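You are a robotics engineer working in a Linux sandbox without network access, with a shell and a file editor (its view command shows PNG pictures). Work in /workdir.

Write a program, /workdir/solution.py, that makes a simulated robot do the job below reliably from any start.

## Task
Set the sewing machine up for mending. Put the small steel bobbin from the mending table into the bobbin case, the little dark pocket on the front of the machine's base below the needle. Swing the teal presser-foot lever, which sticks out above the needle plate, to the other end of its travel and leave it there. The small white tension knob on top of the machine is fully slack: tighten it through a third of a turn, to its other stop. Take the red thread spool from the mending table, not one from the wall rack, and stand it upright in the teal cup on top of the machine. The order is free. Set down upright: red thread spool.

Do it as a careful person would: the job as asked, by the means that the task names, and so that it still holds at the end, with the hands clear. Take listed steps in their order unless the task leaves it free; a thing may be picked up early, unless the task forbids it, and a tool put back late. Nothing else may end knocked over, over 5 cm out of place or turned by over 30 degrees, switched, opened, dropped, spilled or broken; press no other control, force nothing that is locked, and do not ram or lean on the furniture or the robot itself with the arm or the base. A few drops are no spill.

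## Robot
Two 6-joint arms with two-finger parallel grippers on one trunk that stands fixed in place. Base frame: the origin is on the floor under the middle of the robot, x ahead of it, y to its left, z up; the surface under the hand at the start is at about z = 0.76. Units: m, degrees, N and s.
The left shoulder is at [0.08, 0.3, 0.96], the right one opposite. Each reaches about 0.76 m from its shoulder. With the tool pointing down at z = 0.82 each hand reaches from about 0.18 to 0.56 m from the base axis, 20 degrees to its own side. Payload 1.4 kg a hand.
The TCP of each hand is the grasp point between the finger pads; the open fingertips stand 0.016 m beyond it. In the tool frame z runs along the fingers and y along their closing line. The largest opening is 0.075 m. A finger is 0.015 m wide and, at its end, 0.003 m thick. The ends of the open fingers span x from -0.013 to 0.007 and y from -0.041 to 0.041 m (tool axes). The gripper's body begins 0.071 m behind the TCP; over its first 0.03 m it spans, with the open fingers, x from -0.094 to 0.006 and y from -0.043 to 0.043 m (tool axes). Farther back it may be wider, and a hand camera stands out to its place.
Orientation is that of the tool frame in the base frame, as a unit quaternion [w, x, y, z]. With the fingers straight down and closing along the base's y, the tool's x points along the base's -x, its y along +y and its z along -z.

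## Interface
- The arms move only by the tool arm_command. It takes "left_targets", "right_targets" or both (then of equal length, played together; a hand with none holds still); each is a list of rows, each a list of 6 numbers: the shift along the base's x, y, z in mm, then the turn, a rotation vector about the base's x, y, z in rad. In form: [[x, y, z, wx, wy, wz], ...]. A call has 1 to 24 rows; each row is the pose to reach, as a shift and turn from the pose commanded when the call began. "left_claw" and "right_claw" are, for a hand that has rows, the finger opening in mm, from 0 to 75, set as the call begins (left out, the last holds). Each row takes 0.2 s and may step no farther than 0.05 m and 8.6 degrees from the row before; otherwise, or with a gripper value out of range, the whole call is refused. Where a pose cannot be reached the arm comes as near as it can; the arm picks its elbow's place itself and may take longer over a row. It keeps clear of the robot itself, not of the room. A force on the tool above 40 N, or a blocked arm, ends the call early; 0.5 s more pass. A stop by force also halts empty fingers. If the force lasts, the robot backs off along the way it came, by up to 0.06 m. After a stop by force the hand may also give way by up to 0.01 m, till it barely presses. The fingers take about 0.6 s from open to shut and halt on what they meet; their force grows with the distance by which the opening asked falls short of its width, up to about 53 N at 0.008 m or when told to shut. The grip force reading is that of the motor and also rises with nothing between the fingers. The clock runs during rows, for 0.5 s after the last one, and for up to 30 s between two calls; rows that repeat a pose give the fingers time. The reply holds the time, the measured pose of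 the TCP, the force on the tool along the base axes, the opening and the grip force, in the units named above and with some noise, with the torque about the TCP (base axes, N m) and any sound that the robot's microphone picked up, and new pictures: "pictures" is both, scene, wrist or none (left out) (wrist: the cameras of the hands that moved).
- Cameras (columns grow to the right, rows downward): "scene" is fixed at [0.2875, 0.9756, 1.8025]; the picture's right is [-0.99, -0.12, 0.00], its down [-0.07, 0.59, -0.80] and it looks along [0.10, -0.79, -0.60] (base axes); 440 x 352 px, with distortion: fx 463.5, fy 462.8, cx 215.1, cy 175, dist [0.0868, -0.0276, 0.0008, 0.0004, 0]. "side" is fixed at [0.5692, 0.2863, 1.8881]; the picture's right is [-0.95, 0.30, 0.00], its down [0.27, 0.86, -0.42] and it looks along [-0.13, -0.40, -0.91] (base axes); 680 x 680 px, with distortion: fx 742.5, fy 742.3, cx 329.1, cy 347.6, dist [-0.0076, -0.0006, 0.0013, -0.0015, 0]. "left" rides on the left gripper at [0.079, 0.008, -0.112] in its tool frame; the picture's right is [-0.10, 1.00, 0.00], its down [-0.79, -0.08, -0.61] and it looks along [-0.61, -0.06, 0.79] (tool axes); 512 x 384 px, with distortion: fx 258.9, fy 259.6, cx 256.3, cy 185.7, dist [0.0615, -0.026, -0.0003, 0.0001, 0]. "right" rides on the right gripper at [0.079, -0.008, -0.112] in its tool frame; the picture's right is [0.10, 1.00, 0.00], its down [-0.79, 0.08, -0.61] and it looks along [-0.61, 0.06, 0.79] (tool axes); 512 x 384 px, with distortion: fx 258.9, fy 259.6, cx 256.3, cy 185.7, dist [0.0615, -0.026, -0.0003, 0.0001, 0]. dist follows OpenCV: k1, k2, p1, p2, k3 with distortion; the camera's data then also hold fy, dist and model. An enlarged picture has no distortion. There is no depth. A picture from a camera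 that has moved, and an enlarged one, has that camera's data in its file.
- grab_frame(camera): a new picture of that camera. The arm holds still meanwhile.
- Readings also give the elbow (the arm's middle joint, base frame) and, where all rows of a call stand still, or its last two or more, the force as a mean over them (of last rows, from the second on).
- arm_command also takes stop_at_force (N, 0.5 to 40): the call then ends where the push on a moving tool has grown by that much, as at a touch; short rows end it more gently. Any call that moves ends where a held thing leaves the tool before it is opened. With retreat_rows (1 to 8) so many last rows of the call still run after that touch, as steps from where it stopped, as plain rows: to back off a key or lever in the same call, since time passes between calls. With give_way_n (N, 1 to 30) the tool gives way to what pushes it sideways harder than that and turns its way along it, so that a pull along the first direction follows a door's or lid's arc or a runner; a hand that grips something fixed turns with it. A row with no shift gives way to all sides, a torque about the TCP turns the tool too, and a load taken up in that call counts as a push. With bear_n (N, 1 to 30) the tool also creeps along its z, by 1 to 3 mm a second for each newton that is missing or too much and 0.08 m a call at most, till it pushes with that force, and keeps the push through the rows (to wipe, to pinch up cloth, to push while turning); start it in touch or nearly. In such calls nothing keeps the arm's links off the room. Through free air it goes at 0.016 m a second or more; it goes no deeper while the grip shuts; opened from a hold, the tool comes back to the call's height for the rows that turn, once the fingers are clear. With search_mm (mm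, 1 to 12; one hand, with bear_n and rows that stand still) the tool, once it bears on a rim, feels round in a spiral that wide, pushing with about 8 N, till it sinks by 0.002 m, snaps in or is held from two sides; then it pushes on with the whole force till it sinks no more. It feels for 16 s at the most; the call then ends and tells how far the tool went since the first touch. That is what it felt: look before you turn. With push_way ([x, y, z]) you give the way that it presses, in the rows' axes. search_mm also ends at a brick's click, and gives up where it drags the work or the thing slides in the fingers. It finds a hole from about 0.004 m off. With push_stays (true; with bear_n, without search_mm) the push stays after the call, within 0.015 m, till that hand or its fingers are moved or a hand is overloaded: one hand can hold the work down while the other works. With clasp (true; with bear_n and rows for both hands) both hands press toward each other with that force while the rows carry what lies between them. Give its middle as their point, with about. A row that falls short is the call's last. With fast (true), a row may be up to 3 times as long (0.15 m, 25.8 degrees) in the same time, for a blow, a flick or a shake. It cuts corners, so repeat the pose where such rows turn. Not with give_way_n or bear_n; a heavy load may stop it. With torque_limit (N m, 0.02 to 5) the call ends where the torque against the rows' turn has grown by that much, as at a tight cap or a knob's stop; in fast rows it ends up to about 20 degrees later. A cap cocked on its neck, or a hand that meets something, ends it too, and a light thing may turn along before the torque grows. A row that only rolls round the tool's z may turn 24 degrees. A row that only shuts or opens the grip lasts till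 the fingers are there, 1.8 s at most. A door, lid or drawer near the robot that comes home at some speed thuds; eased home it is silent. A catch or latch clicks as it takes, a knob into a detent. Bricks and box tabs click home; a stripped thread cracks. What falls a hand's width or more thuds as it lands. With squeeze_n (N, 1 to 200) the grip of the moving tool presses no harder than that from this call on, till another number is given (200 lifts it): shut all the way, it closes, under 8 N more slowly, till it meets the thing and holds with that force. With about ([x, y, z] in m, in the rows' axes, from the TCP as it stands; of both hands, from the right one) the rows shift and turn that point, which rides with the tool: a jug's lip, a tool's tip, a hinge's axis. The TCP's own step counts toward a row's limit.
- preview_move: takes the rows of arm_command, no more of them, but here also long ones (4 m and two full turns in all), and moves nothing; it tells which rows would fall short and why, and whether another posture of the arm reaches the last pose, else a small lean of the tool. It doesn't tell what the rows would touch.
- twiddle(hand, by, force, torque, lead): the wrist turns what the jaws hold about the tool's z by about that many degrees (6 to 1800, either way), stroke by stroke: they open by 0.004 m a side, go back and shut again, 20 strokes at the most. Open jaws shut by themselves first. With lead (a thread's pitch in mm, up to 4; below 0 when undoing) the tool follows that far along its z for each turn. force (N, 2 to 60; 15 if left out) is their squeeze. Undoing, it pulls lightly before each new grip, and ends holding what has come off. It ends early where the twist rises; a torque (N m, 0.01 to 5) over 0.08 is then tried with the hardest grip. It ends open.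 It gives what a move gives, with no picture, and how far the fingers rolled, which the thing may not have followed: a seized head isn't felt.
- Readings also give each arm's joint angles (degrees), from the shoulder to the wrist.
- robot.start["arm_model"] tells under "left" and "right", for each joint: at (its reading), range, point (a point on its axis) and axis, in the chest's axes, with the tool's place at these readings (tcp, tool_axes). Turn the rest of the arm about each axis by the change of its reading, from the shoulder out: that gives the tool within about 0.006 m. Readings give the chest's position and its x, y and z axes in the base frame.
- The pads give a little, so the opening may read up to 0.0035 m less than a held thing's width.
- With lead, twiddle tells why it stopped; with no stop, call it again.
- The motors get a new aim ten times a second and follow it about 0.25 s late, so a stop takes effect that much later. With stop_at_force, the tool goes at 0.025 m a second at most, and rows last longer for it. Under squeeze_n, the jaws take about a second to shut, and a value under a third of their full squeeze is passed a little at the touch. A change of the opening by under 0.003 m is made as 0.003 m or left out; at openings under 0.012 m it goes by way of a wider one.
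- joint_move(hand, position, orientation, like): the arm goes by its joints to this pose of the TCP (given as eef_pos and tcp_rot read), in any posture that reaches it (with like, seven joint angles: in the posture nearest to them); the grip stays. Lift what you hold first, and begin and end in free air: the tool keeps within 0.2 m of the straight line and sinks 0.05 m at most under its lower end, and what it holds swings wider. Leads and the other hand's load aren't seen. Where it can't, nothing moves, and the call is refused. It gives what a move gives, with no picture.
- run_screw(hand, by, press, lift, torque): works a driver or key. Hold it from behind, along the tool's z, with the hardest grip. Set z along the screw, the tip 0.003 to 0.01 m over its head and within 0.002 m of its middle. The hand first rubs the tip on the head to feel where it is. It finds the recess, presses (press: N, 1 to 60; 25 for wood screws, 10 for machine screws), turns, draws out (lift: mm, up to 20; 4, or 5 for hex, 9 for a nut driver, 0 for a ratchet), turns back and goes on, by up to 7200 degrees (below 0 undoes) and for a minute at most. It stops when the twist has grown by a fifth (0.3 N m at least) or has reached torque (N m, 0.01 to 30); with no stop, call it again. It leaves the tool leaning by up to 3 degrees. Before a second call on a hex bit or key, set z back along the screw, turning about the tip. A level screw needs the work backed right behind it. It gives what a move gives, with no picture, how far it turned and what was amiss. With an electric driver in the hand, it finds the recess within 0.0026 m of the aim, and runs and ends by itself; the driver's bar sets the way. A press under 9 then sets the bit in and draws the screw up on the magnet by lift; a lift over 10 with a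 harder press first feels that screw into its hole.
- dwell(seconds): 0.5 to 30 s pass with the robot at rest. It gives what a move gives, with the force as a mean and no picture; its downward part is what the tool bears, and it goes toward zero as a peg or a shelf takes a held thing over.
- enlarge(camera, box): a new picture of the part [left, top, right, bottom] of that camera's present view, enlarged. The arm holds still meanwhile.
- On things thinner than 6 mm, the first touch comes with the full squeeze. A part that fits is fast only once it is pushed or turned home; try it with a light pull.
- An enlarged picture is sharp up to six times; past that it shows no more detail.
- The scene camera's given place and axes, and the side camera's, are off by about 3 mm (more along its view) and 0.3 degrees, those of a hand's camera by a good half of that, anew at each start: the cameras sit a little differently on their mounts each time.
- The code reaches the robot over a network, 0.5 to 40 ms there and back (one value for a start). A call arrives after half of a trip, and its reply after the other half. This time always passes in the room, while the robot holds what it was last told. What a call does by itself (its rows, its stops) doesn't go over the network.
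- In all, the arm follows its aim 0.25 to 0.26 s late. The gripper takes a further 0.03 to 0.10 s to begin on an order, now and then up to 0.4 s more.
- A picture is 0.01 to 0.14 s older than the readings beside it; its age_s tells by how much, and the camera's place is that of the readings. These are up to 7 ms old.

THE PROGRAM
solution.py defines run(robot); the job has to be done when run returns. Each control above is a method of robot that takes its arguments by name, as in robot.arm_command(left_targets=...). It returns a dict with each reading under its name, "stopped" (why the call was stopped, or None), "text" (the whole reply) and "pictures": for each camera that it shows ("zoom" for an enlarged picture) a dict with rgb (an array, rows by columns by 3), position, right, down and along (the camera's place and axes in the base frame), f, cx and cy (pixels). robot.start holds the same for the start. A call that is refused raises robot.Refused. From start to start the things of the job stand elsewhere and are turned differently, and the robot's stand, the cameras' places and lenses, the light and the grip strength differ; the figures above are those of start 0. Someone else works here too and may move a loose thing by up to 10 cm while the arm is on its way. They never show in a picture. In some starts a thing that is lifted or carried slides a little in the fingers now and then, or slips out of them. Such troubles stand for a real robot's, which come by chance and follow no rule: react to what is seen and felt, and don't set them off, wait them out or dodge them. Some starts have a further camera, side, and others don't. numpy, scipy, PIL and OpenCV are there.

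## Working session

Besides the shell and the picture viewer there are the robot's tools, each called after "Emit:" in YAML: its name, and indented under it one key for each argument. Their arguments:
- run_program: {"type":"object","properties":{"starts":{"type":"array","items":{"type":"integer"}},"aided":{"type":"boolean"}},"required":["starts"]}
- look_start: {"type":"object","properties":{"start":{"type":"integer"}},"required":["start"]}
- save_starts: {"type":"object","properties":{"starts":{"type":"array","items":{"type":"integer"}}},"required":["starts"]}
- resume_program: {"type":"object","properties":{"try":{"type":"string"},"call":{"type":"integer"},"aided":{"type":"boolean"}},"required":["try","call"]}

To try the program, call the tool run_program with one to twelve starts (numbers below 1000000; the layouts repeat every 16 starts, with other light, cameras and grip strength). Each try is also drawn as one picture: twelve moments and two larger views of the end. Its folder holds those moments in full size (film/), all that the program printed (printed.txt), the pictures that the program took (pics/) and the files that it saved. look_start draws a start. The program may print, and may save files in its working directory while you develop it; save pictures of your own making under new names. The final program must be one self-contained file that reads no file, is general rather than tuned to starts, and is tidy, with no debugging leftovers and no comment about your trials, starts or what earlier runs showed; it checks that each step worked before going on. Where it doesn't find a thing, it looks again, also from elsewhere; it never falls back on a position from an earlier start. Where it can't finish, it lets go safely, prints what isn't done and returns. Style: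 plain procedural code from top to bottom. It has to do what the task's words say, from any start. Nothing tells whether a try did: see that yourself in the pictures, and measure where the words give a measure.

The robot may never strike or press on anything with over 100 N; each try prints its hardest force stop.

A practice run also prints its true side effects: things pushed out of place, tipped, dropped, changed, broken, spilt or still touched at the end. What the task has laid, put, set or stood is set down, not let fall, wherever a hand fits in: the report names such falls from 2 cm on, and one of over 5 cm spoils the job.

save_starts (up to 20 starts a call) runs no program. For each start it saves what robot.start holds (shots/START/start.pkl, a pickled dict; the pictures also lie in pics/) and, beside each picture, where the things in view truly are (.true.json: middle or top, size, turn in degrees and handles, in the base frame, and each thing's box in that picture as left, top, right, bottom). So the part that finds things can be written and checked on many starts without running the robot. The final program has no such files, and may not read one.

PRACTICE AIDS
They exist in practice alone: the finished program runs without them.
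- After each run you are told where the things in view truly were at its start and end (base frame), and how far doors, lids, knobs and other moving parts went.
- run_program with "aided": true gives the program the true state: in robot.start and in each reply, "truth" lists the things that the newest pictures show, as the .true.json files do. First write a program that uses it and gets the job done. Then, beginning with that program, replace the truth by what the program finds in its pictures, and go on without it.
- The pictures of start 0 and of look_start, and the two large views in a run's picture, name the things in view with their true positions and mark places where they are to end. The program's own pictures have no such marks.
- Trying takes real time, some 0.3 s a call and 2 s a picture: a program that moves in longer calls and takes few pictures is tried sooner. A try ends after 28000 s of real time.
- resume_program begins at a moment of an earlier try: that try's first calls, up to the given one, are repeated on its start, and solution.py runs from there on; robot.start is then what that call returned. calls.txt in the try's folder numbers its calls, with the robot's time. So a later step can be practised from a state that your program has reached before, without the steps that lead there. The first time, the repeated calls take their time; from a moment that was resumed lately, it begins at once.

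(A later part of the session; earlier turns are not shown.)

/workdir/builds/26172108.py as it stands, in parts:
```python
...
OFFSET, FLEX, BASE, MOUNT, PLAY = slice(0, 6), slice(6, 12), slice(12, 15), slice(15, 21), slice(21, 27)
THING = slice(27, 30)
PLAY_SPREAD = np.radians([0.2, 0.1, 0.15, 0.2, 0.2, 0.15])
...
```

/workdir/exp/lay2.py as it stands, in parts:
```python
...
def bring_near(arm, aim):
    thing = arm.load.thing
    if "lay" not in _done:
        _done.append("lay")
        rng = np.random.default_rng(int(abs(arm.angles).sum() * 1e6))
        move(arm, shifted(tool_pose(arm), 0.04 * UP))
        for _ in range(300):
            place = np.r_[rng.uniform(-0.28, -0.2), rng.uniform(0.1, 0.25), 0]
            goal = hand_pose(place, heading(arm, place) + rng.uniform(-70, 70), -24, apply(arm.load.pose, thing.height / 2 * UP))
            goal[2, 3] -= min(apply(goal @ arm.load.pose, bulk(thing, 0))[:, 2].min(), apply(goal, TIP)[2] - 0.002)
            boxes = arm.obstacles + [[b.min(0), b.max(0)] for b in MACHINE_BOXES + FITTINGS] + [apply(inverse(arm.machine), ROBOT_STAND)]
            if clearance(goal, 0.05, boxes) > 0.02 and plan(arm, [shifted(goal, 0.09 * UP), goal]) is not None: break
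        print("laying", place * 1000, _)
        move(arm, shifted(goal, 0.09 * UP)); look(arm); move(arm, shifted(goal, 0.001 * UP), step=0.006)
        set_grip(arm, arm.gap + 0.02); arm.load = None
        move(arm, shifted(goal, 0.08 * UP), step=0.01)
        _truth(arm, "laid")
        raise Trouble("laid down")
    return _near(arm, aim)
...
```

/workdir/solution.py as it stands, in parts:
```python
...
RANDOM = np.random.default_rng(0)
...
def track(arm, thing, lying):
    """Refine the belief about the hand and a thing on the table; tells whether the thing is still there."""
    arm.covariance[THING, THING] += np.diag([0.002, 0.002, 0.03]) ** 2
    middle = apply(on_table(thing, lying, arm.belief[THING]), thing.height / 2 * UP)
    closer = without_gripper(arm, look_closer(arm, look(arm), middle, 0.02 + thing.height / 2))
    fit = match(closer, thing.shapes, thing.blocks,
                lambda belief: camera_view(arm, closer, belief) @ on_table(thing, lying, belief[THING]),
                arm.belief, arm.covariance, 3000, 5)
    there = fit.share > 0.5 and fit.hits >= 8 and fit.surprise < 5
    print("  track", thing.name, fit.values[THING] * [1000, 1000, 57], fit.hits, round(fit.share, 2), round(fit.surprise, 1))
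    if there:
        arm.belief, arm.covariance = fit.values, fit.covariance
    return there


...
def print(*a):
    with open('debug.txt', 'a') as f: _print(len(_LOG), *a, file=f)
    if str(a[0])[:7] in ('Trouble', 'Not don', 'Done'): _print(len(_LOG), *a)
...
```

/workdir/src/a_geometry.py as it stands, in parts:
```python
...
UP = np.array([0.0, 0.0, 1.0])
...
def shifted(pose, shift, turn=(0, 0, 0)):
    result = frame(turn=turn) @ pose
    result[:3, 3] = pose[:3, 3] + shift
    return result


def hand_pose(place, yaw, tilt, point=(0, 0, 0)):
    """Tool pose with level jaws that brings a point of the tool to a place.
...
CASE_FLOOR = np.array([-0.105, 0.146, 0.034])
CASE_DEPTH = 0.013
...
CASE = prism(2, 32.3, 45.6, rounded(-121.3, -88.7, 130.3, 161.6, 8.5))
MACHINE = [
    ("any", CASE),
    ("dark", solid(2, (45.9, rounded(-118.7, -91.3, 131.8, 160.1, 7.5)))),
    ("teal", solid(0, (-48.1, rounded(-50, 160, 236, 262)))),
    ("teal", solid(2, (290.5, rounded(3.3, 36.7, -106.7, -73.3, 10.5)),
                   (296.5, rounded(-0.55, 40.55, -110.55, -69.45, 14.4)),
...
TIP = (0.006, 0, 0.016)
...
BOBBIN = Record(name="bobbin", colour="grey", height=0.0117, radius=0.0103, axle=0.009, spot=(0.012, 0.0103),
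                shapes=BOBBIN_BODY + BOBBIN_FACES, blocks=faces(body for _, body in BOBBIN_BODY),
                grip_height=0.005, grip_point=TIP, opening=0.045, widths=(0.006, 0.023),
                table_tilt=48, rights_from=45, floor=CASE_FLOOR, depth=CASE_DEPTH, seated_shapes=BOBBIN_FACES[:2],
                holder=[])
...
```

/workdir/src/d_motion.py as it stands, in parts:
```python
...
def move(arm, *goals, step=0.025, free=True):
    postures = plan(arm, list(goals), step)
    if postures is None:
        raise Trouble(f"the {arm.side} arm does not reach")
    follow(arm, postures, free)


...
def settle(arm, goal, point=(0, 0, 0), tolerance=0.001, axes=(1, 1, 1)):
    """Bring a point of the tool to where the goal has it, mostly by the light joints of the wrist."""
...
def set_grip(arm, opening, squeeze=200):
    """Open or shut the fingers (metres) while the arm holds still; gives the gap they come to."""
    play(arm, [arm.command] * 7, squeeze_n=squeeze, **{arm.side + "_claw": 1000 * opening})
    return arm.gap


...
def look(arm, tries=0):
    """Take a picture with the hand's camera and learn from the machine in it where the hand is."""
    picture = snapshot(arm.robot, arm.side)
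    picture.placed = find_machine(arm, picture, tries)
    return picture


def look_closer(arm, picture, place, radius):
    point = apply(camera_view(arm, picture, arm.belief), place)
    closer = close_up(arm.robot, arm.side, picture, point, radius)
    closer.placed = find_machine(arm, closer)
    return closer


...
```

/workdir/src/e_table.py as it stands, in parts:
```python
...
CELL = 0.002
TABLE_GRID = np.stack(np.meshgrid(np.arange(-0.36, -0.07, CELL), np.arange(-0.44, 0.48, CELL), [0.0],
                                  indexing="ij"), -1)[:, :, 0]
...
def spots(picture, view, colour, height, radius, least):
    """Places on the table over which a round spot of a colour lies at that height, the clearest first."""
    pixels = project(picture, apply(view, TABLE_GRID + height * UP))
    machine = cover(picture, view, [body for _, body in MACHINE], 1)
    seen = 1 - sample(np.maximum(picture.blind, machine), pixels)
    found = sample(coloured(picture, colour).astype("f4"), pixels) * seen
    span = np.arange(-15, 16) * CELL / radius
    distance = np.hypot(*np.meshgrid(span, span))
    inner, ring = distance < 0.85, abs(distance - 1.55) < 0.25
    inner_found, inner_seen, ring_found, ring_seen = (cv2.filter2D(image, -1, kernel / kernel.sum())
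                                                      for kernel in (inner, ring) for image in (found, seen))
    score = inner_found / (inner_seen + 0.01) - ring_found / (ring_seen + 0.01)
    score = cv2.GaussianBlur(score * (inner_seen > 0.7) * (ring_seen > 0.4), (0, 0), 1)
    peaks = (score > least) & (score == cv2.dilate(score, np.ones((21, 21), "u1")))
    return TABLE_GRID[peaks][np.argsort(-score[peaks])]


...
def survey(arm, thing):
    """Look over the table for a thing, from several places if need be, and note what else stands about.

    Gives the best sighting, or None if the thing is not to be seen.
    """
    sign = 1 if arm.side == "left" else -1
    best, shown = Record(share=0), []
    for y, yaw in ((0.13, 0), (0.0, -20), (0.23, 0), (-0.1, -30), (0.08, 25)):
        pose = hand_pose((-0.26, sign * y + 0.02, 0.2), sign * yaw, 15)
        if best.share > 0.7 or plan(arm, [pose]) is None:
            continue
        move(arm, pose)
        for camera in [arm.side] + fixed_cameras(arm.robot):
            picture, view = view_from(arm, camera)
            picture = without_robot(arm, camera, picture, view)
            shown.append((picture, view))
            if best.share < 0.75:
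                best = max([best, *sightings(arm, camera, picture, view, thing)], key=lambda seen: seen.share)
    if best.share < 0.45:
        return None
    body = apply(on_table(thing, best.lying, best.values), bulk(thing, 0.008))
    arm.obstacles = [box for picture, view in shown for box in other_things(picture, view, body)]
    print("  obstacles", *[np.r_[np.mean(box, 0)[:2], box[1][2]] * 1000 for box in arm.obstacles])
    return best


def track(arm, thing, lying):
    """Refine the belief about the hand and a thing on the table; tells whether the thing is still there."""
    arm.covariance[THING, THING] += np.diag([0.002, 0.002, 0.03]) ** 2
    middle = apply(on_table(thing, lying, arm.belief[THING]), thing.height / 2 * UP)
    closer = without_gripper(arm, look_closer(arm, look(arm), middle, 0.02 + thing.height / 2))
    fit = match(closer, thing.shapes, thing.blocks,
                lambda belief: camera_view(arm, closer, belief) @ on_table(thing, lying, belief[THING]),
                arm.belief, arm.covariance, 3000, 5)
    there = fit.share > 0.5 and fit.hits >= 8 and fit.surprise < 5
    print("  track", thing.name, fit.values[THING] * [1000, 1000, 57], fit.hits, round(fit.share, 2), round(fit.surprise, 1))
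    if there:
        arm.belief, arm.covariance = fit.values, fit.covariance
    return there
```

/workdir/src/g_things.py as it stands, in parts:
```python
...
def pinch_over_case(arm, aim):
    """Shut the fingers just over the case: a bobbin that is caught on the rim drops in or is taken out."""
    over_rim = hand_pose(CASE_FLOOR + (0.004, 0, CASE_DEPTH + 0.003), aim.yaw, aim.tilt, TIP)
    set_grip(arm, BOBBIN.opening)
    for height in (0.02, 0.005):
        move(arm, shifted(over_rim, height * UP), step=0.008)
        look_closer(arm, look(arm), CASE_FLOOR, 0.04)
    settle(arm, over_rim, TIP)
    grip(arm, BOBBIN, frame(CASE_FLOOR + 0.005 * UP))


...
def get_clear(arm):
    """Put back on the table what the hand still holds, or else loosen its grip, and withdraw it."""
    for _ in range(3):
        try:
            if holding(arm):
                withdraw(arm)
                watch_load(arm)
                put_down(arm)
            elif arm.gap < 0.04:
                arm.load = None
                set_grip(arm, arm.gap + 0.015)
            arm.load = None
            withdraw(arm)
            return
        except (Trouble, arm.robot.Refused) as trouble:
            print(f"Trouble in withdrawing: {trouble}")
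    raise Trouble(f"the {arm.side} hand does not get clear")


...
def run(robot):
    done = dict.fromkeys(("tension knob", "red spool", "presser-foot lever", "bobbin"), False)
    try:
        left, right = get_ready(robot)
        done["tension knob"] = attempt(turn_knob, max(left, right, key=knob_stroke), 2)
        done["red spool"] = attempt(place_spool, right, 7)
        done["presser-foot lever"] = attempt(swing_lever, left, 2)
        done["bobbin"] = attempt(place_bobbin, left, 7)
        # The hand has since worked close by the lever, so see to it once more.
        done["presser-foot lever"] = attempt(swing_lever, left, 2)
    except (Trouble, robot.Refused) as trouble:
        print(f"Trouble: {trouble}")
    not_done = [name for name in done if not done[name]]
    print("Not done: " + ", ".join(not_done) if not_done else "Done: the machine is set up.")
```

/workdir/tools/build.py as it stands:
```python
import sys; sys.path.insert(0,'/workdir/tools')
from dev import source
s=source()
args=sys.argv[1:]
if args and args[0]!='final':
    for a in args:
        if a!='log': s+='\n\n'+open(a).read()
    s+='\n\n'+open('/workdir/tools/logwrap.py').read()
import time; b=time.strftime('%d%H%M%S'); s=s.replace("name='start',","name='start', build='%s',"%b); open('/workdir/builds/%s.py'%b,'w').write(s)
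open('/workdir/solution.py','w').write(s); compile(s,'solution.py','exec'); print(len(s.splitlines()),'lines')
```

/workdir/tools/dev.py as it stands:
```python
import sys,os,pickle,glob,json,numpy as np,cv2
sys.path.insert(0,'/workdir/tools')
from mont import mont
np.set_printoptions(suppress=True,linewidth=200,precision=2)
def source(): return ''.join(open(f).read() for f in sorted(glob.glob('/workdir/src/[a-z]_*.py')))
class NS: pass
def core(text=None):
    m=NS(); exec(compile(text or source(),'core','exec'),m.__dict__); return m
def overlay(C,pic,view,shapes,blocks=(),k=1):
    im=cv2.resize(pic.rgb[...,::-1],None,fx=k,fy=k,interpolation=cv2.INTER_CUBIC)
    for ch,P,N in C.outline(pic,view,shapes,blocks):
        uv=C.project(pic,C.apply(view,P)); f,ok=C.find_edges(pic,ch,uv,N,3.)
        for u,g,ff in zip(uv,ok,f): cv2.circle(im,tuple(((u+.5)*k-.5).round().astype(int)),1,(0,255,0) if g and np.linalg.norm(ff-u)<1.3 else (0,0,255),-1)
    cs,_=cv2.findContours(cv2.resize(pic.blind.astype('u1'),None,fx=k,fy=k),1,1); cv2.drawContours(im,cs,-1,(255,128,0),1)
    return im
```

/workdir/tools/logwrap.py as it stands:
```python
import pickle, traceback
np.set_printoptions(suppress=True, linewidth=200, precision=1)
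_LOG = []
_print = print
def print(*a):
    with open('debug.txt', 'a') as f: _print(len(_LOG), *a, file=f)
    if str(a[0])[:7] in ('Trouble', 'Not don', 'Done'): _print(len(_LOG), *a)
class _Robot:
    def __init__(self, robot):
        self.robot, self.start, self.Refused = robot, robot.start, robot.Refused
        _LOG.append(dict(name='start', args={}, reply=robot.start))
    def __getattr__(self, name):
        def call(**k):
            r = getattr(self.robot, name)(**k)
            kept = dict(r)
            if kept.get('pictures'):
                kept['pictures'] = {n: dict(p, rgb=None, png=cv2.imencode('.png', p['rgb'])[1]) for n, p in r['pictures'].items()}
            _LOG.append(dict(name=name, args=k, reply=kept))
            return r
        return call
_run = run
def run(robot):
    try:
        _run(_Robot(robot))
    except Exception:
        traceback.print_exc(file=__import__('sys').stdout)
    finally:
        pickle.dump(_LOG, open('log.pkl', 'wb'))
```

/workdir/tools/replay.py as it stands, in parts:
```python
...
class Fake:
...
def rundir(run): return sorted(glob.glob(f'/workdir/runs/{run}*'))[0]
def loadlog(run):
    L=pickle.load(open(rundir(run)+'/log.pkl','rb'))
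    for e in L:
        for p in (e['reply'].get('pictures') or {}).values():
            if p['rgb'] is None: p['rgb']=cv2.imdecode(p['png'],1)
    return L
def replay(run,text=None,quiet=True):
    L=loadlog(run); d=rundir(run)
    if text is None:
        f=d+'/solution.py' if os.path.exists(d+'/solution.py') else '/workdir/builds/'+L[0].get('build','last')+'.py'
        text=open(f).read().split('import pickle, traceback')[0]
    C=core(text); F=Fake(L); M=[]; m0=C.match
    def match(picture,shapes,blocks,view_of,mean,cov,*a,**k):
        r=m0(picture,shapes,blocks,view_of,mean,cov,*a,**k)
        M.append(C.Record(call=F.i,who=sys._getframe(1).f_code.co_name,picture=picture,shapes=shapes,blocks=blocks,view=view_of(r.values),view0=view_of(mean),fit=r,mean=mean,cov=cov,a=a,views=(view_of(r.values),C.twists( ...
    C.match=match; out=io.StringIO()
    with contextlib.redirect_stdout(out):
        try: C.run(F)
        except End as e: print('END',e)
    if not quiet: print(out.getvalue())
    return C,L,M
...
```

View /workdir/tmp/m.png

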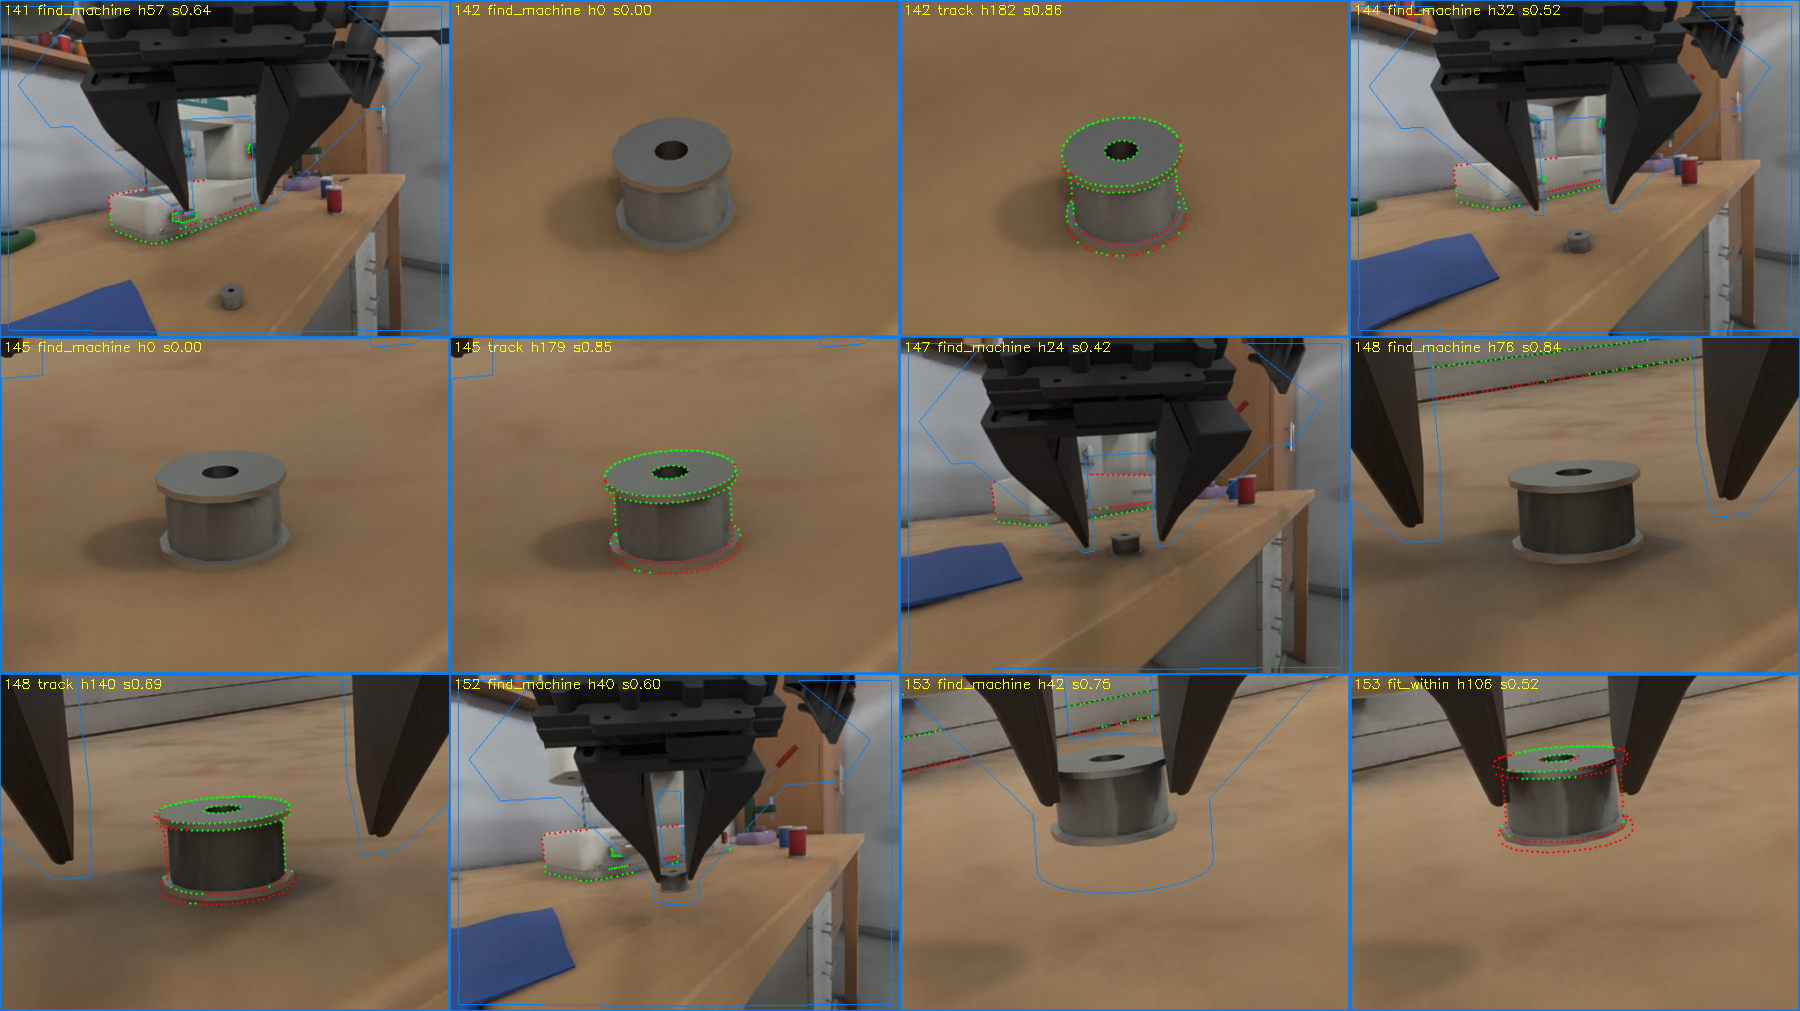

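```bash
cd /workdir/tools && cat > t40.py <<'E'
from replay import *
run=sys.argv[1]
text=open(rundir(run)+'/solution.py').read().split('import pickle, traceback')[0]
for noise in sys.argv[2:]:
    t=text.replace('np.diag([0.002, 0.002, 0.03]) ** 2','np.diag([%s, %s, 0.03]) ** 2'%(noise,noise))
    assert '%s, %s, 0.03'%(noise,noise) in t
    L=loadlog(run); C=core(t); F=Fake(L); out=io.StringIO()
    # tolerate a different number of settle calls
    with contextlib.redirect_stdout(out):
        try: C.run(F)
        except End as e: print('END',e)
    ls=out.getvalue().splitlines()
    r=[]
    for i,l in enumerate(ls):
        if 'track' in l and (i+1==len(ls) or 'track' not in ls[i+1]): r.append(' '.join(l.split()[1:]))
        if 'gripped' in l: r.append('   '+l[l.index('est'):l.index('tilt')])
        if 'END' in l: r.append(l)
    print(run,noise,' | '.join(r))
    del L,C,F
E
for r in 020_start2 020_start12 018_start9 018_start5; do timeout 280 python3 t40.py $r 0.002 0.005; done
```

```text
020_start2 0.002 bobbin [-213.21 52.03 -0. ] 197 0.98 1.4 |    est-true [ 1.12 -1.68 -0.15]  | bobbin [-232.42 247.9 98.22] 179 0.86 0.4 |    est-true [ 0.63 -1.09 -0.  ]  | bobbin [-276.03 231.44 -0. ] 140 0.69 1.4 |    est-true [-5.76  4.73 -0.15]  |    est-true [-2.32  1.23  1.45]  | bobbin [-265.8 219.08 39.25] 171 0.83 0.8 |    est-true [-2.18 -1.11 -0.98] 
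020_start2 0.005 bobbin [-213.2 51.95 0. ] 197 0.98 1.4 |    est-true [ 1.14 -1.75 -0.15]  | bobbin [-232.42 247.9 98.22] 179 0.86 0.3 |    est-true [ 0.63 -1.09 -0.  ]  | bobbin [-276.31 231.97 0. ] 140 0.68 0.9 |    est-true [-6.04  5.26 -0.15]  |    est-true [-2.31  1.24  1.45]  | END 414 enlarge
018_start9 0.002 red spool [-194.57 -71.87 0. ] 12 0.07 0.3 | red spool [-208.58 -147.59 -0. ] 153 0.97 0.6 |    est-true [ 0.24  0.07 -0.5 ]  | red spool [-220.79 -131.52 77.39] 146 0.91 0.8 |    est-true [ 1.07 -0.49  0.3 ]  | bobbin [-187.92 51.38 0. ] 201 1.0 0.7 |    est-true [ 1.92 -0.5  -0.14]  | bobbin [-274.34 169.63 -0. ] 196 0.98 2.0 |    est-true [-0.86 -3.88 -0.15] 
018_start9 0.005 red spool [-195.1 -73.1 -0. ] 13 0.08 0.4 | red spool [-208.54 -147.57 0. ] 153 0.97 0.5 |    est-true [ 0.28  0.09 -0.5 ]  | red spool [-220.8 -131.17 77.4 ] 143 0.89 0.4 |    est-true [ 1.06 -0.14  0.3 ]  | bobbin [-187.84 51.35 0. ] 201 1.0 0.6 |    est-true [ 2.01 -0.53 -0.14]  | bobbin [-274.13 169.22 0. ] 196 0.98 1.5 |    est-true [-0.61 -4.25 -0.15] 
Still running in the background as job /tmp/bash_jobs.1000/2bb581219e17 (pid 5455).
```

```bash
cd /workdir/tools && kill -- -$(cat /tmp/bash_jobs.1000/2bb581219e17/pid); cat > t41.py <<'E'
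from replay import *
import time
run=sys.argv[1]
text=open(rundir(run)+'/solution.py').read().split('import pickle, traceback')[0]
L=loadlog(run); C=core(text); F=Fake(L); out=io.StringIO(); m0=C.match; rows=[]
def match(picture,shapes,blocks,view_of,mean,cov,tries=0,reach=8):
    r=m0(picture,shapes,blocks,view_of,mean,cov,tries,reach)
    who=sys._getframe(1).f_code.co_name
    if who in('track','fit_within'):
        st=C.RANDOM.bit_generator.state; res=[r]
        for rc in (8,12): res.append(m0(picture,shapes,blocks,view_of,mean,cov,tries,rc))
        C.RANDOM.bit_generator.state=st
        rows.append((F.i,who,[x.share for x in res],[view_of(x.values)[2,3]*1000 for x in res]))
    return r
C.match=match
if len(sys.argv)>2: F.L=L[:int(sys.argv[2])]
with contextlib.redirect_stdout(out):
    try: C.run(F)
    except End as e: print('END',e)
print(run,len(rows),np.mean([r[2] for r in rows],0).round(3))
for r in rows:
    if np.ptp(r[2])>0.05 or np.ptp(r[3])>1.5: print('  ',r[0],r[1],np.round(r[2],2),np.round(r[3],1))
E
nproc; (timeout 500 python3 t41.py 020_start2 180 > ../tmp/a.txt 2>&1 &  timeout 500 python3 t41.py 015_start9 > ../tmp/b.txt 2>&1 ; wait); cat ../tmp/a.txt ../tmp/b.txt; (timeout 200 python3 t41.py 014_start0 > ../tmp/a.txt 2>&1 &  timeout 200 python3 t41.py 015_start3 > ../tmp/b.txt 2>&1 ; wait); cat ../tmp/a.txt ../tmp/b.txt
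```

```text
2
020_start2 19 [0.81 0.81 0.82]
   148 track [0.69 0.68 0.74] [144.6 144.7 144.8]
   170 fit_within [0.67 0.69 0.72] [156.8 157.6 156.6]
Traceback (most recent call last):
  File "/workdir/tools/t41.py", line 18, in <module>
    try: C.run(F)
         ~~~~~^^^
  File "core", line 1094, in run
  File "core", line 1072, in attempt
  File "core", line 1027, in place_spool
  File "core", line 1027, in <genexpr>
  File "core", line 943, in pick_up
  File "core", line 724, in track
  File "/workdir/tools/t41.py", line 10, in match
    st=C.RANDOM.bit_generator.state; res=[r]
       ^^^^^^^^
AttributeError: 'NS' object has no attribute 'RANDOM'
Traceback (most recent call last):
  File "/workdir/tools/t41.py", line 18, in <module>
    try: C.run(F)
         ~~~~~^^^
  File "core", line 1091, in run
  File "core", line 1069, in attempt
  File "core", line 1023, in place_spool
  File "core", line 1023, in <genexpr>
  File "core", line 940, in pick_up
  File "core", line 721, in track
  File "/workdir/tools/t41.py", line 10, in match
    st=C.RANDOM.bit_generator.state; res=[r]
       ^^^^^^^^
AttributeError: 'NS' object has no attribute 'RANDOM'
Traceback (most recent call last):
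  File "/workdir/tools/t41.py", line 18, in <module>
    try: C.run(F)
         ~~~~~^^^
  File "core", line 1094, in run
  File "core", line 1072, in attempt
  File "core", line 1027, in place_spool
  File "core", line 1027, in <genexpr>
  File "core", line 943, in pick_up
  File "core", line 724, in track
  File "/workdir/tools/t41.py", line 10, in match
    st=C.RANDOM.bit_generator.state; res=[r]
       ^^^^^^^^
AttributeError: 'NS' object has no attribute 'RANDOM'
```

```bash
cd /workdir/tools && cat > t41.py <<'E'
from replay import *
import time
run=sys.argv[1]
text=open(rundir(run)+'/solution.py').read().split('import pickle, traceback')[0]
L=loadlog(run); C=core(text); F=Fake(L); out=io.StringIO(); m0=C.match; rows=[]
def match(picture,shapes,blocks,view_of,mean,cov,tries=0,reach=8):
    r=m0(picture,shapes,blocks,view_of,mean,cov,tries,reach)
    who=sys._getframe(1).f_code.co_name
    if who in('track',):
        st=hasattr(C,'RANDOM') and C.RANDOM.bit_generator.state; res=[r]
        for k,rc,th in ((2,5,0),(2,8,0.003),(4,8,0.003)):
            c=cov.copy(); c[C.PLAY,C.PLAY]+=np.diag(k*C.PLAY_SPREAD)**2; c[27,27]+=th**2; c[28,28]+=th**2
            res.append(m0(picture,shapes,blocks,view_of,mean,c,tries,rc))
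        if st: C.RANDOM.bit_generator.state=st
        rows.append((F.i,who,[x.share for x in res],[view_of(x.values)[2,3]*1000 for x in res]))
    return r
C.match=match
if len(sys.argv)>2: F.L=L[:int(sys.argv[2])]
with contextlib.redirect_stdout(out):
    try: C.run(F)
    except End as e: print('END',e)
print(run,len(rows),np.mean([r[2] for r in rows],0).round(3))
for r in rows: print('  ',r[0],r[1],np.round(r[2],2),np.round(r[3],1))
E
(timeout 280 python3 t41.py 020_start2 160 > ../tmp/a.txt 2>&1 &  timeout 280 python3 t41.py 015_start9 > ../tmp/b.txt 2>&1 ; wait); cat ../tmp/a.txt ../tmp/b.txt; (timeout 250 python3 t41.py 014_start0 > ../tmp/a.txt 2>&1 &  timeout 250 python3 t41.py 015_start3 > ../tmp/b.txt 2>&1 ; wait); cat ../tmp/a.txt ../tmp/b.txt
```

```text
020_start2 9 [0.82 0.86 0.85 0.86]
   47 track [0.84 0.85 0.85 0.85] [204.8 205.  205.  205.3]
   50 track [0.8  0.8  0.8  0.81] [172.9 173.  173.1 173.5]
   53 track [0.98 0.95 0.94 0.94] [147.8 148.6 148.8 149. ]
   92 track [0.73 0.72 0.72 0.76] [244.7 245.1 245.1 245.4]
   95 track [0.78 0.79 0.79 0.79] [194.6 194.7 194.7 194.8]
   98 track [0.86 0.87 0.87 0.87] [148.2 148.3 148.3 148.4]
   142 track [0.86 0.9  0.89 0.9 ] [196.8 197.8 197.7 197.9]
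   145 track [0.85 0.84 0.85 0.88] [177.6 178.2 178.6 179. ]
   148 track [0.69 0.98 0.98 0.98] [144.6 148.6 148.8 149. ]
015_start9 6 [0.93 0.94 0.94 0.94]
   61 track [0.97 0.99 0.99 0.99] [171.6 170.8 170.9 170.6]
   64 track [0.87 0.87 0.88 0.9 ] [160.2 159.9 159.7 159.7]
   67 track [0.96 0.96 0.96 0.96] [136.  136.2 136.2 136.2]
   127 track [0.86 0.87 0.87 0.87] [204.9 205.4 205.4 205.6]
   130 track [0.92 0.93 0.91 0.92] [176.2 176.9 177.4 177.7]
   133 track [0.98 1.   1.   1.  ] [147.2 148.  148.6 148.8]
014_start0 8 [0.77 0.79 0.82 0.82]
   64 track [0.92 1.   1.   1.  ] [165.3 167.2 167.2 167.1]
   67 track [0.06 0.1  0.22 0.22] [152.3 153.5 153.5 153.5]
   77 track [0.96 0.96 0.96 0.96] [167.1 166.9 166.9 166.8]
   80 track [0.89 0.89 0.89 0.89] [155.6 155.7 155.8 155.8]
   83 track [0.86 0.87 0.88 0.88] [130.6 130.7 130.8 130.8]
   141 track [0.8  0.79 0.78 0.79] [200.3 201.9 201.9 202.3]
   144 track [0.73 0.73 0.84 0.85] [180.7 180.4 183.2 183.7]
   147 track [0.9  0.99 0.99 0.99] [150.8 152.  152.4 152.8]
015_start3 8 [0.81 0.85 0.85 0.87]
   79 track [0.99 0.99 0.99 0.99] [173.1 172.8 172.8 172.6]
   82 track [0.02 0.11 0.11 0.3 ] [159.8 161.8 160.9 187. ]
   92 track [0.89 0.99 0.99 0.99] [170.3 170.7 170.7 170. ]
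   95 track [0.92 0.94 0.95 0.95] [162.6 162.3 162.3 162.3]
   98 track [0.94 0.96 0.96 0.96] [134.  134.2 134.2 134.2]
   159 track [0.89 0.89 0.89 0.88] [200.3 201.2 201.2 201.2]
   162 track [0.92 0.93 0.92 0.92] [178.9 179.6 180.  180. ]
   165 track [0.93 0.99 1.   0.99] [142.8 144.7 145.  145.1]
```

```bash
cd /workdir && python3 - <<'E'
def sub(f,a,b,n=1):
    s=open(f).read(); assert s.count(a)==n,(f,a,s.count(a)); open(f,'w').write(s.replace(a,b))
e='src/e_table.py'
sub(e,'''    arm.covariance[THING, THING] += np.diag([0.002, 0.002, 0.03]) ** 2
''','')
sub(e,'''0.02 + thing.height / 2))
    fit = match(closer''','''0.02 + thing.height / 2))
    arm.covariance[THING, THING] += np.diag([0.003, 0.003, 0.03]) ** 2
    arm.covariance[PLAY, PLAY] += np.diag(2.5 * PLAY_SPREAD) ** 2
    fit = match(closer''')
sub(e,'''arm.belief, arm.covariance, 3000, 5)
    there = fit.share > 0.5 and''','''arm.belief, arm.covariance, 3000)
    there = fit.share > 0.55 and''')
sub(e,'np.arange(-0.44, 0.48, CELL)','np.arange(-0.36, 0.41, CELL)')
sub(e,'best.share < 0.45','best.share < 0.52')
sub(e,'[body for _, body in MACHINE], 1)','[body for _, body in MACHINE] + [CASE + 0.01 * UP], 1)')
g='src/g_things.py'
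sub(g,'''    over_rim = hand_pose(CASE_FLOOR + (0.004, 0, CASE_DEPTH + 0.003), aim.yaw, aim.tilt, TIP)
    set_grip(arm, BOBBIN.opening)
    for height in (0.02, 0.005):
        move(arm, shifted(over_rim, height * UP), step=0.008)
        look_closer(arm, look(arm), CASE_FLOOR, 0.04)
    settle(arm, over_rim, TIP)
''','''    over_rim = hand_pose(CASE_FLOOR + (-0.003, 0, CASE_DEPTH + 0.002), aim.yaw, aim.tilt, TIP)
    set_grip(arm, 0.04)
    for height in (0.025, 0.012):
        move(arm, shifted(over_rim, height * UP), step=0.008)
        look_closer(arm, look(arm), CASE_FLOOR, 0.04)
    settle(arm, shifted(over_rim, 0.01 * UP), TIP)
    move(arm, over_rim, step=0.002, free=False)
''')
sub(g,'''            elif arm.gap < 0.04:''','''            elif arm.gap < 0.035:''')
sub(g,'place_spool, right, 7','place_spool, right, 8')
sub(g,'place_bobbin, left, 7','place_bobbin, left, 8')
E
sed -i 's/if "lay" not in _done:/if False:/' exp/lay2.py; python3 tools/build.py exp/lay2.py
```

```text
1428 lines
```

Emit:
run_program:
  starts: [2,4,10,12]
  aided: true

```text
start 2: the program ran to its end; ended at 285 s after 273 calls; force stops 0; side effects: none; picture: runs/021_start2/film.png
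truly, at the start (base frame, m): wound bobbin middle [0.433, -0.047, 0.766], turned 54.0 degrees; sewing machine bobbin case top [0.543, 0.046, 0.792], turned -90.0 degrees; sewing machine foot lever middle [0.589, 0.002, 0.948], turned to 0.0 degrees (shut 0.0, open 35.0); sewing machine tension dial middle [0.658, -0.04, 1.06], turned to 0.0 degrees (shut 0.0, open 120.0); red thread spool middle [0.387, -0.208, 0.787], turned 107.0 degrees; sewing machine spool cup top [0.668, -0.19, 1.052], turned -90.0 degrees; blue thread spool middle [0.448, -0.35, 0.787], turned 0.0 degrees; denim patch middle [0.447, 0.243, 0.761], its own corners [[0.488, 0.166, 0.761], [0.513, 0.292, 0.761], [0.408, 0.319, 0.761], [0.384, 0.193, 0.761]], 100% lying open; white thread spool middle [0.458, -0.39, 0.787], turned 0.0 degrees; sewing machine power switch middle [0.556, -0.25, 0.796], turned to -0.0 degrees (shut 0.0, open 20.0); sewing machine stitch dial middle [0.581, -0.225, 0.9], turned to 0.0 degrees (shut 0.0, open 120.0); bobbin winder spindle middle [0.6, -0.48, 0.8], turned to -0.0 degrees (shut 0.0, open 360.0); sewing machine hand wheel middle [0.658, -0.302, 1.0], turned to -0.0 degrees (shut 0.0, open 360.0); bobbin winder button middle [0.56, -0.52, 0.797], slid to -0.0 (shut 0.0, open 0.003); bobbin winder middle [0.588, -0.52, 0.788], turned -90.0 degrees; sewing machine middle [0.633, -0.1, 0.916], turned -90.0 degrees
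truly, at the end (base frame, m): wound bobbin middle [0.542, 0.046, 0.8], turned 30.0 degrees; sewing machine bobbin case top [0.543, 0.046, 0.792], turned -90.0 degrees; sewing machine foot lever middle [0.6, 0.002, 0.914], turned to 35.0 degrees (shut 0.0, open 35.0); sewing machine tension dial middle [0.658, -0.04, 1.06], turned to 0.0 degrees (shut 0.0, open 120.0); red thread spool middle [0.387, -0.208, 0.787], turned 107.0 degrees; sewing machine spool cup top [0.668, -0.19, 1.052], turned -90.0 degrees; blue thread spool middle [0.448, -0.35, 0.787], turned 0.0 degrees; white thread spool middle [0.458, -0.39, 0.787], turned 0.0 degrees; denim patch middle [0.447, 0.243, 0.761], its own corners [[0.488, 0.166, 0.761], [0.513, 0.292, 0.761], [0.408, 0.319, 0.761], [0.384, 0.193, 0.761]], 100% lying open; sewing machine stitch dial middle [0.581, -0.225, 0.9], turned to 0.0 degrees (shut 0.0, open 120.0); sewing machine power switch middle [0.556, -0.25, 0.796], turned to -0.0 degrees (shut 0.0, open 20.0); sewing machine hand wheel middle [0.658, -0.302, 1.0], turned to -0.0 degrees (shut 0.0, open 360.0); bobbin winder button middle [0.56, -0.52, 0.797], slid to -0.0 (shut 0.0, open 0.003); sewing machine start button middle [0.604, 0.048, 0.94], slid to -0.0 (shut 0.0, open 0.003); bobbin winder spindle middle [0.6, -0.48, 0.8], turned to -0.0 degrees (shut 0.0, open 360.0); sewing machine middle [0.633, -0.1, 0.916], turned -90.0 degrees
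truly, parts that move: sewing machine foot lever turns from 0 (shut) to 35 (open) degrees: 0 at the start, 0 to 35 on the way, 35 at the end; sewing machine tension dial turns from 0 (shut) to 120 (open) degrees: 0 at the start, 0 to 0 on the way, 0 at the end; sewing machine power switch turns from 0 (shut) to 20 (open) degrees: -0 at the start, -0 to -0 on the way, -0 at the end; sewing machine stitch dial turns from 0 (shut) to 120 (open) degrees: 0 at the start, 0 to 0 on the way, 0 at the end; bobbin winder spindle turns from 0 (shut) to 360 (open) degrees: -0 at the start, -0 to -0 on the way, -0 at the end; sewing machine hand wheel turns from 0 (shut) to 360 (open) degrees: -0 at the start, -0 to -0 on the way, -0 at the end; bobbin winder button slides from 0 (shut) to 3 (open) mm: -0 at the start, -0 to -0 on the way, -0 at the end; sewing machine needle bar slides from 0 (shut) to 24 (open) mm: -0 at the start, -0 to -0 on the way, -0 at the end
110 Trouble: the bobbin did not lie flat in its case
188 Trouble: the bobbin sits askew in the fingers

start 4: the program ran to its end; ended at 515 s after 512 calls; force stops 0; side effects: none; picture: runs/021_start4/film.png
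truly, at the start (base frame, m): wound bobbin middle [0.468, -0.094, 0.766], turned -4.0 degrees; sewing machine bobbin case top [0.543, 0.046, 0.792], turned -90.0 degrees; sewing machine foot lever middle [0.589, 0.002, 0.948], turned to 0.0 degrees (shut 0.0, open 35.0); sewing machine tension dial middle [0.658, -0.04, 1.06], turned to 0.0 degrees (shut 0.0, open 120.0); red thread spool middle [0.463, -0.252, 0.787], turned 27.0 degrees; sewing machine spool cup top [0.668, -0.19, 1.052], turned -90.0 degrees; blue thread spool middle [0.448, -0.35, 0.787], turned 0.0 degrees; white thread spool middle [0.458, -0.39, 0.787], turned 0.0 degrees; denim patch middle [0.447, 0.243, 0.761], its own corners [[0.488, 0.166, 0.761], [0.513, 0.292, 0.761], [0.408, 0.319, 0.761], [0.384, 0.193, 0.761]], 100% lying open; sewing machine power switch middle [0.556, -0.25, 0.796], turned to -0.0 degrees (shut 0.0, open 20.0); sewing machine stitch dial middle [0.581, -0.225, 0.9], turned to 0.0 degrees (shut 0.0, open 120.0); bobbin winder spindle middle [0.6, -0.48, 0.8], turned to -0.0 degrees (shut 0.0, open 360.0); sewing machine hand wheel middle [0.658, -0.302, 1.0], turned to -0.0 degrees (shut 0.0, open 360.0); bobbin winder button middle [0.56, -0.52, 0.797], slid to -0.0 (shut 0.0, open 0.003); bobbin winder middle [0.588, -0.52, 0.788], turned -90.0 degrees; sewing machine middle [0.633, -0.1, 0.916], turned -90.0 degrees
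truly, at the end (base frame, m): wound bobbin middle [0.55, 0.043, 0.803], turned 90.0 degrees; sewing machine bobbin case top [0.543, 0.046, 0.792], turned -90.0 degrees; sewing machine foot lever middle [0.6, 0.002, 0.914], turned to 35.0 degrees (shut 0.0, open 35.0); sewing machine tension dial middle [0.658, -0.04, 1.06], turned to 0.0 degrees (shut 0.0, open 120.0); red thread spool middle [0.463, -0.252, 0.787], turned 27.0 degrees; sewing machine spool cup top [0.668, -0.19, 1.052], turned -90.0 degrees; blue thread spool middle [0.448, -0.35, 0.787], turned 0.0 degrees; white thread spool middle [0.458, -0.39, 0.787], turned 0.0 degrees; sewing machine stitch dial middle [0.581, -0.225, 0.9], turned to 0.0 degrees (shut 0.0, open 120.0); denim patch middle [0.447, 0.243, 0.761], its own corners [[0.488, 0.166, 0.761], [0.513, 0.292, 0.761], [0.408, 0.319, 0.761], [0.384, 0.193, 0.761]], 100% lying open; sewing machine power switch middle [0.556, -0.25, 0.796], turned to -0.0 degrees (shut 0.0, open 20.0); sewing machine hand wheel middle [0.658, -0.302, 1.0], turned to -0.0 degrees (shut 0.0, open 360.0); bobbin winder button middle [0.56, -0.52, 0.797], slid to -0.0 (shut 0.0, open 0.003); bobbin winder spindle middle [0.6, -0.48, 0.8], turned to -0.0 degrees (shut 0.0, open 360.0); sewing machine start button middle [0.604, 0.048, 0.94], slid to -0.0 (shut 0.0, open 0.003); sewing machine middle [0.633, -0.1, 0.916], turned -90.0 degrees
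truly, parts that move: sewing machine foot lever turns from 0 (shut) to 35 (open) degrees: 0 at the start, 0 to 35 on the way, 35 at the end; sewing machine tension dial turns from 0 (shut) to 120 (open) degrees: 0 at the start, 0 to 0 on the way, 0 at the end; sewing machine power switch turns from 0 (shut) to 20 (open) degrees: -0 at the start, -0 to -0 on the way, -0 at the end; sewing machine stitch dial turns from 0 (shut) to 120 (open) degrees: 0 at the start, 0 to 0 on the way, 0 at the end; bobbin winder spindle turns from 0 (shut) to 360 (open) degrees: -0 at the start, -0 to -0 on the way, -0 at the end; sewing machine hand wheel turns from 0 (shut) to 360 (open) degrees: -0 at the start, -0 to -0 on the way, -0 at the end; bobbin winder button slides from 0 (shut) to 3 (open) mm: -0 at the start, -0 to -0 on the way, -0 at the end; sewing machine start button slides from 0 (shut) to 3 (open) mm: -0 at the start, -0 to -0 on the way, -0 at the end
131 Trouble: the bobbin is not between the fingers
182 Trouble: the bobbin is not between the fingers
232 Trouble: the bobbin is not between the fingers
283 Trouble: the bobbin is not between the fingers
337 Trouble: the bobbin is not between the fingers
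391 Trouble: the bobbin is not between the fingers
445 Trouble: the bobbin is not between the fingers
499 Trouble: the bobbin is not between the fingers
513 Not done: bobbin

start 10: the program ran to its end; ended at 193 s after 175 calls; force stops 0; side effects: none; picture: runs/021_start10/film.png
truly, at the start (base frame, m): wound bobbin middle [0.477, 0.0, 0.766], turned -108.0 degrees; sewing machine bobbin case top [0.543, 0.046, 0.792], turned -90.0 degrees; sewing machine foot lever middle [0.589, 0.002, 0.948], turned to 0.0 degrees (shut 0.0, open 35.0); sewing machine tension dial middle [0.658, -0.04, 1.06], turned to 0.0 degrees (shut 0.0, open 120.0); red thread spool middle [0.449, -0.145, 0.787], turned 145.0 degrees; sewing machine spool cup top [0.668, -0.19, 1.052], turned -90.0 degrees; blue thread spool middle [0.448, -0.35, 0.787], turned 0.0 degrees; denim patch middle [0.447, 0.243, 0.761], its own corners [[0.488, 0.166, 0.761], [0.513, 0.292, 0.761], [0.408, 0.319, 0.761], [0.384, 0.193, 0.761]], 100% lying open; white thread spool middle [0.458, -0.39, 0.787], turned 0.0 degrees; sewing machine power switch middle [0.556, -0.25, 0.796], turned to -0.0 degrees (shut 0.0, open 20.0); sewing machine stitch dial middle [0.581, -0.225, 0.9], turned to 0.0 degrees (shut 0.0, open 120.0); bobbin winder spindle middle [0.6, -0.48, 0.8], turned to -0.0 degrees (shut 0.0, open 360.0); sewing machine hand wheel middle [0.658, -0.302, 1.0], turned to -0.0 degrees (shut 0.0, open 360.0); bobbin winder button middle [0.56, -0.52, 0.797], slid to -0.0 (shut 0.0, open 0.003); sewing machine middle [0.633, -0.1, 0.916], turned -90.0 degrees; bobbin winder middle [0.588, -0.52, 0.788], turned -90.0 degrees
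truly, at the end (base frame, m): wound bobbin middle [0.543, 0.044, 0.8], turned -65.0 degrees; sewing machine bobbin case top [0.543, 0.046, 0.792], turned -90.0 degrees; sewing machine foot lever middle [0.6, 0.002, 0.914], turned to 35.0 degrees (shut 0.0, open 35.0); sewing machine tension dial middle [0.658, -0.04, 1.06], turned to 0.0 degrees (shut 0.0, open 120.0); red thread spool middle [0.449, -0.145, 0.787], turned 145.0 degrees; sewing machine spool cup top [0.668, -0.19, 1.052], turned -90.0 degrees; blue thread spool middle [0.448, -0.35, 0.787], turned 0.0 degrees; white thread spool middle [0.458, -0.39, 0.787], turned 0.0 degrees; denim patch middle [0.447, 0.243, 0.761], its own corners [[0.488, 0.166, 0.761], [0.513, 0.292, 0.761], [0.408, 0.319, 0.761], [0.384, 0.193, 0.761]], 100% lying open; sewing machine stitch dial middle [0.581, -0.225, 0.9], turned to 0.0 degrees (shut 0.0, open 120.0); sewing machine power switch middle [0.556, -0.25, 0.796], turned to -0.0 degrees (shut 0.0, open 20.0); sewing machine hand wheel middle [0.658, -0.302, 1.0], turned to -0.0 degrees (shut 0.0, open 360.0); sewing machine start button middle [0.604, 0.048, 0.94], slid to -0.0 (shut 0.0, open 0.003); bobbin winder button middle [0.56, -0.52, 0.797], slid to -0.0 (shut 0.0, open 0.003); bobbin winder spindle middle [0.6, -0.48, 0.8], turned to -0.0 degrees (shut 0.0, open 360.0); sewing machine middle [0.633, -0.1, 0.916], turned -90.0 degrees
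truly, parts that move: sewing machine foot lever turns from 0 (shut) to 35 (open) degrees: 0 at the start, 0 to 35 on the way, 35 at the end; sewing machine tension dial turns from 0 (shut) to 120 (open) degrees: 0 at the start, 0 to 0 on the way, 0 at the end; sewing machine power switch turns from 0 (shut) to 20 (open) degrees: -0 at the start, -0 to -0 on the way, -0 at the end; sewing machine stitch dial turns from 0 (shut) to 120 (open) degrees: 0 at the start, 0 to 0 on the way, 0 at the end; bobbin winder spindle turns from 0 (shut) to 360 (open) degrees: -0 at the start, -0 to -0 on the way, -0 at the end; sewing machine hand wheel turns from 0 (shut) to 360 (open) degrees: -0 at the start, -0 to -0 on the way, -0 at the end; bobbin winder button slides from 0 (shut) to 3 (open) mm: -0 at the start, -0 to -0 on the way, -0 at the end; sewing machine start button slides from 0 (shut) to 3 (open) mm: -0 at the start, -0 to -0 on the way, -0 at the end
116 Trouble: the bobbin is not between the fingers

start 12: the program ran to its end; ended at 643 s after 677 calls; force stops 0; side effects: none; picture: runs/021_start12/film.png
truly, at the start (base frame, m): wound bobbin middle [0.411, 0.115, 0.766], turned 37.0 degrees; sewing machine bobbin case top [0.543, 0.146, 0.792], turned -90.0 degrees; sewing machine foot lever middle [0.589, 0.102, 0.948], turned to 0.0 degrees (shut 0.0, open 35.0); sewing machine tension dial middle [0.658, 0.06, 1.06], turned to 0.0 degrees (shut 0.0, open 120.0); red thread spool middle [0.388, -0.142, 0.787], turned -60.0 degrees; sewing machine spool cup top [0.668, -0.09, 1.052], turned -90.0 degrees; white thread spool middle [0.458, -0.29, 0.787], turned 0.0 degrees; blue thread spool middle [0.448, -0.25, 0.787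], turned 0.0 degrees; denim patch middle [0.447, 0.343, 0.761], its own corners [[0.488, 0.266, 0.761], [0.513, 0.392, 0.761], [0.408, 0.419, 0.761], [0.384, 0.293, 0.761]], 100% lying open; bobbin winder spindle middle [0.6, -0.38, 0.8], turned to -0.0 degrees (shut 0.0, open 360.0); sewing machine power switch middle [0.556, -0.15, 0.796], turned to -0.0 degrees (shut 0.0, open 20.0); bobbin winder middle [0.588, -0.42, 0.788], turned -90.0 degrees; sewing machine stitch dial middle [0.581, -0.125, 0.9], turned to 0.0 degrees (shut 0.0, open 120.0); sewing machine start button middle [0.604, 0.148, 0.94], slid to -0.0 (shut 0.0, open 0.003); sewing machine hand wheel middle [0.658, -0.202, 1.0], turned to -0.0 degrees (shut 0.0, open 360.0); sewing machine presser foot middle [0.652, 0.146, 0.869], slid to 0.0 (shut 0.0, open 0.013)
truly, at the end (base frame, m): wound bobbin middle [0.536, 0.147, 0.803], turned 90.0 degrees; sewing machine bobbin case top [0.543, 0.146, 0.792], turned -90.0 degrees; sewing machine foot lever middle [0.6, 0.102, 0.914], turned to 35.0 degrees (shut 0.0, open 35.0); sewing machine tension dial middle [0.658, 0.06, 1.06], turned to 0.0 degrees (shut 0.0, open 120.0); red thread spool middle [0.388, -0.142, 0.787], turned -60.0 degrees; sewing machine spool cup top [0.668, -0.09, 1.052], turned -90.0 degrees; white thread spool middle [0.458, -0.29, 0.787], turned 0.0 degrees; blue thread spool middle [0.448, -0.25, 0.787], turned 0.0 degrees; denim patch middle [0.447, 0.343, 0.761], its own corners [[0.488, 0.266, 0.761], [0.513, 0.392, 0.761], [0.408, 0.419, 0.761], [0.384, 0.293, 0.761]], 100% lying open; sewing machine stitch dial middle [0.581, -0.125, 0.9], turned to 0.0 degrees (shut 0.0, open 120.0); sewing machine start button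 middle [0.604, 0.148, 0.94], slid to -0.0 (shut 0.0, open 0.003); bobbin winder button middle [0.56, -0.42, 0.797], slid to -0.0 (shut 0.0, open 0.003); sewing machine power switch middle [0.556, -0.15, 0.796], turned to -0.0 degrees (shut 0.0, open 20.0); bobbin winder spindle middle [0.6, -0.38, 0.8], turned to -0.0 degrees (shut 0.0, open 360.0); sewing machine hand wheel middle [0.658, -0.202, 1.0], turned to -0.0 degrees (shut 0.0, open 360.0); bobbin winder middle [0.588, -0.42, 0.788], turned -90.0 degrees
truly, parts that move: sewing machine foot lever turns from 0 (shut) to 35 (open) degrees: 0 at the start, 0 to 35 on the way, 35 at the end; sewing machine tension dial turns from 0 (shut) to 120 (open) degrees: 0 at the start, 0 to 0 on the way, 0 at the end; bobbin winder spindle turns from 0 (shut) to 360 (open) degrees: -0 at the start, -0 to -0 on the way, -0 at the end; sewing machine power switch turns from 0 (shut) to 20 (open) degrees: -0 at the start, -0 to -0 on the way, -0 at the end; sewing machine stitch dial turns from 0 (shut) to 120 (open) degrees: 0 at the start, 0 to 0 on the way, 0 at the end; sewing machine start button slides from 0 (shut) to 3 (open) mm: -0 at the start, -0 to -0 on the way, -0 at the end; sewing machine hand wheel turns from 0 (shut) to 360 (open) degrees: -0 at the start, -0 to -0 on the way, -0 at the end; sewing machine presser foot slides from 0 (shut) to 13 (open) mm: 0 at the start, 0 to 13 on the way, 13 at the end
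109 Trouble: the bobbin is not between the fingers
188 Trouble: the left arm was stopped: stopped in row 1 (left hand): the held thing left the tool; the commanded pose is now the measured one
269 Trouble: the bobbin is not between the fingers
347 Trouble: the bobbin is not between the fingers
428 Trouble: the bobbin is not between the fingers
502 Trouble: the left arm was stopped: stopped in row 1 (left hand): the held thing left the tool; the commanded pose is now the measured one
583 Trouble: the bobbin is not between the fingers
664 Trouble: the bobbin is not between the fingers
678 Not done: bobbin
```

```bash
cd /workdir && python3 tools/build.py log && cp -r src tmp/src_022
```

```text
1386 lines
```

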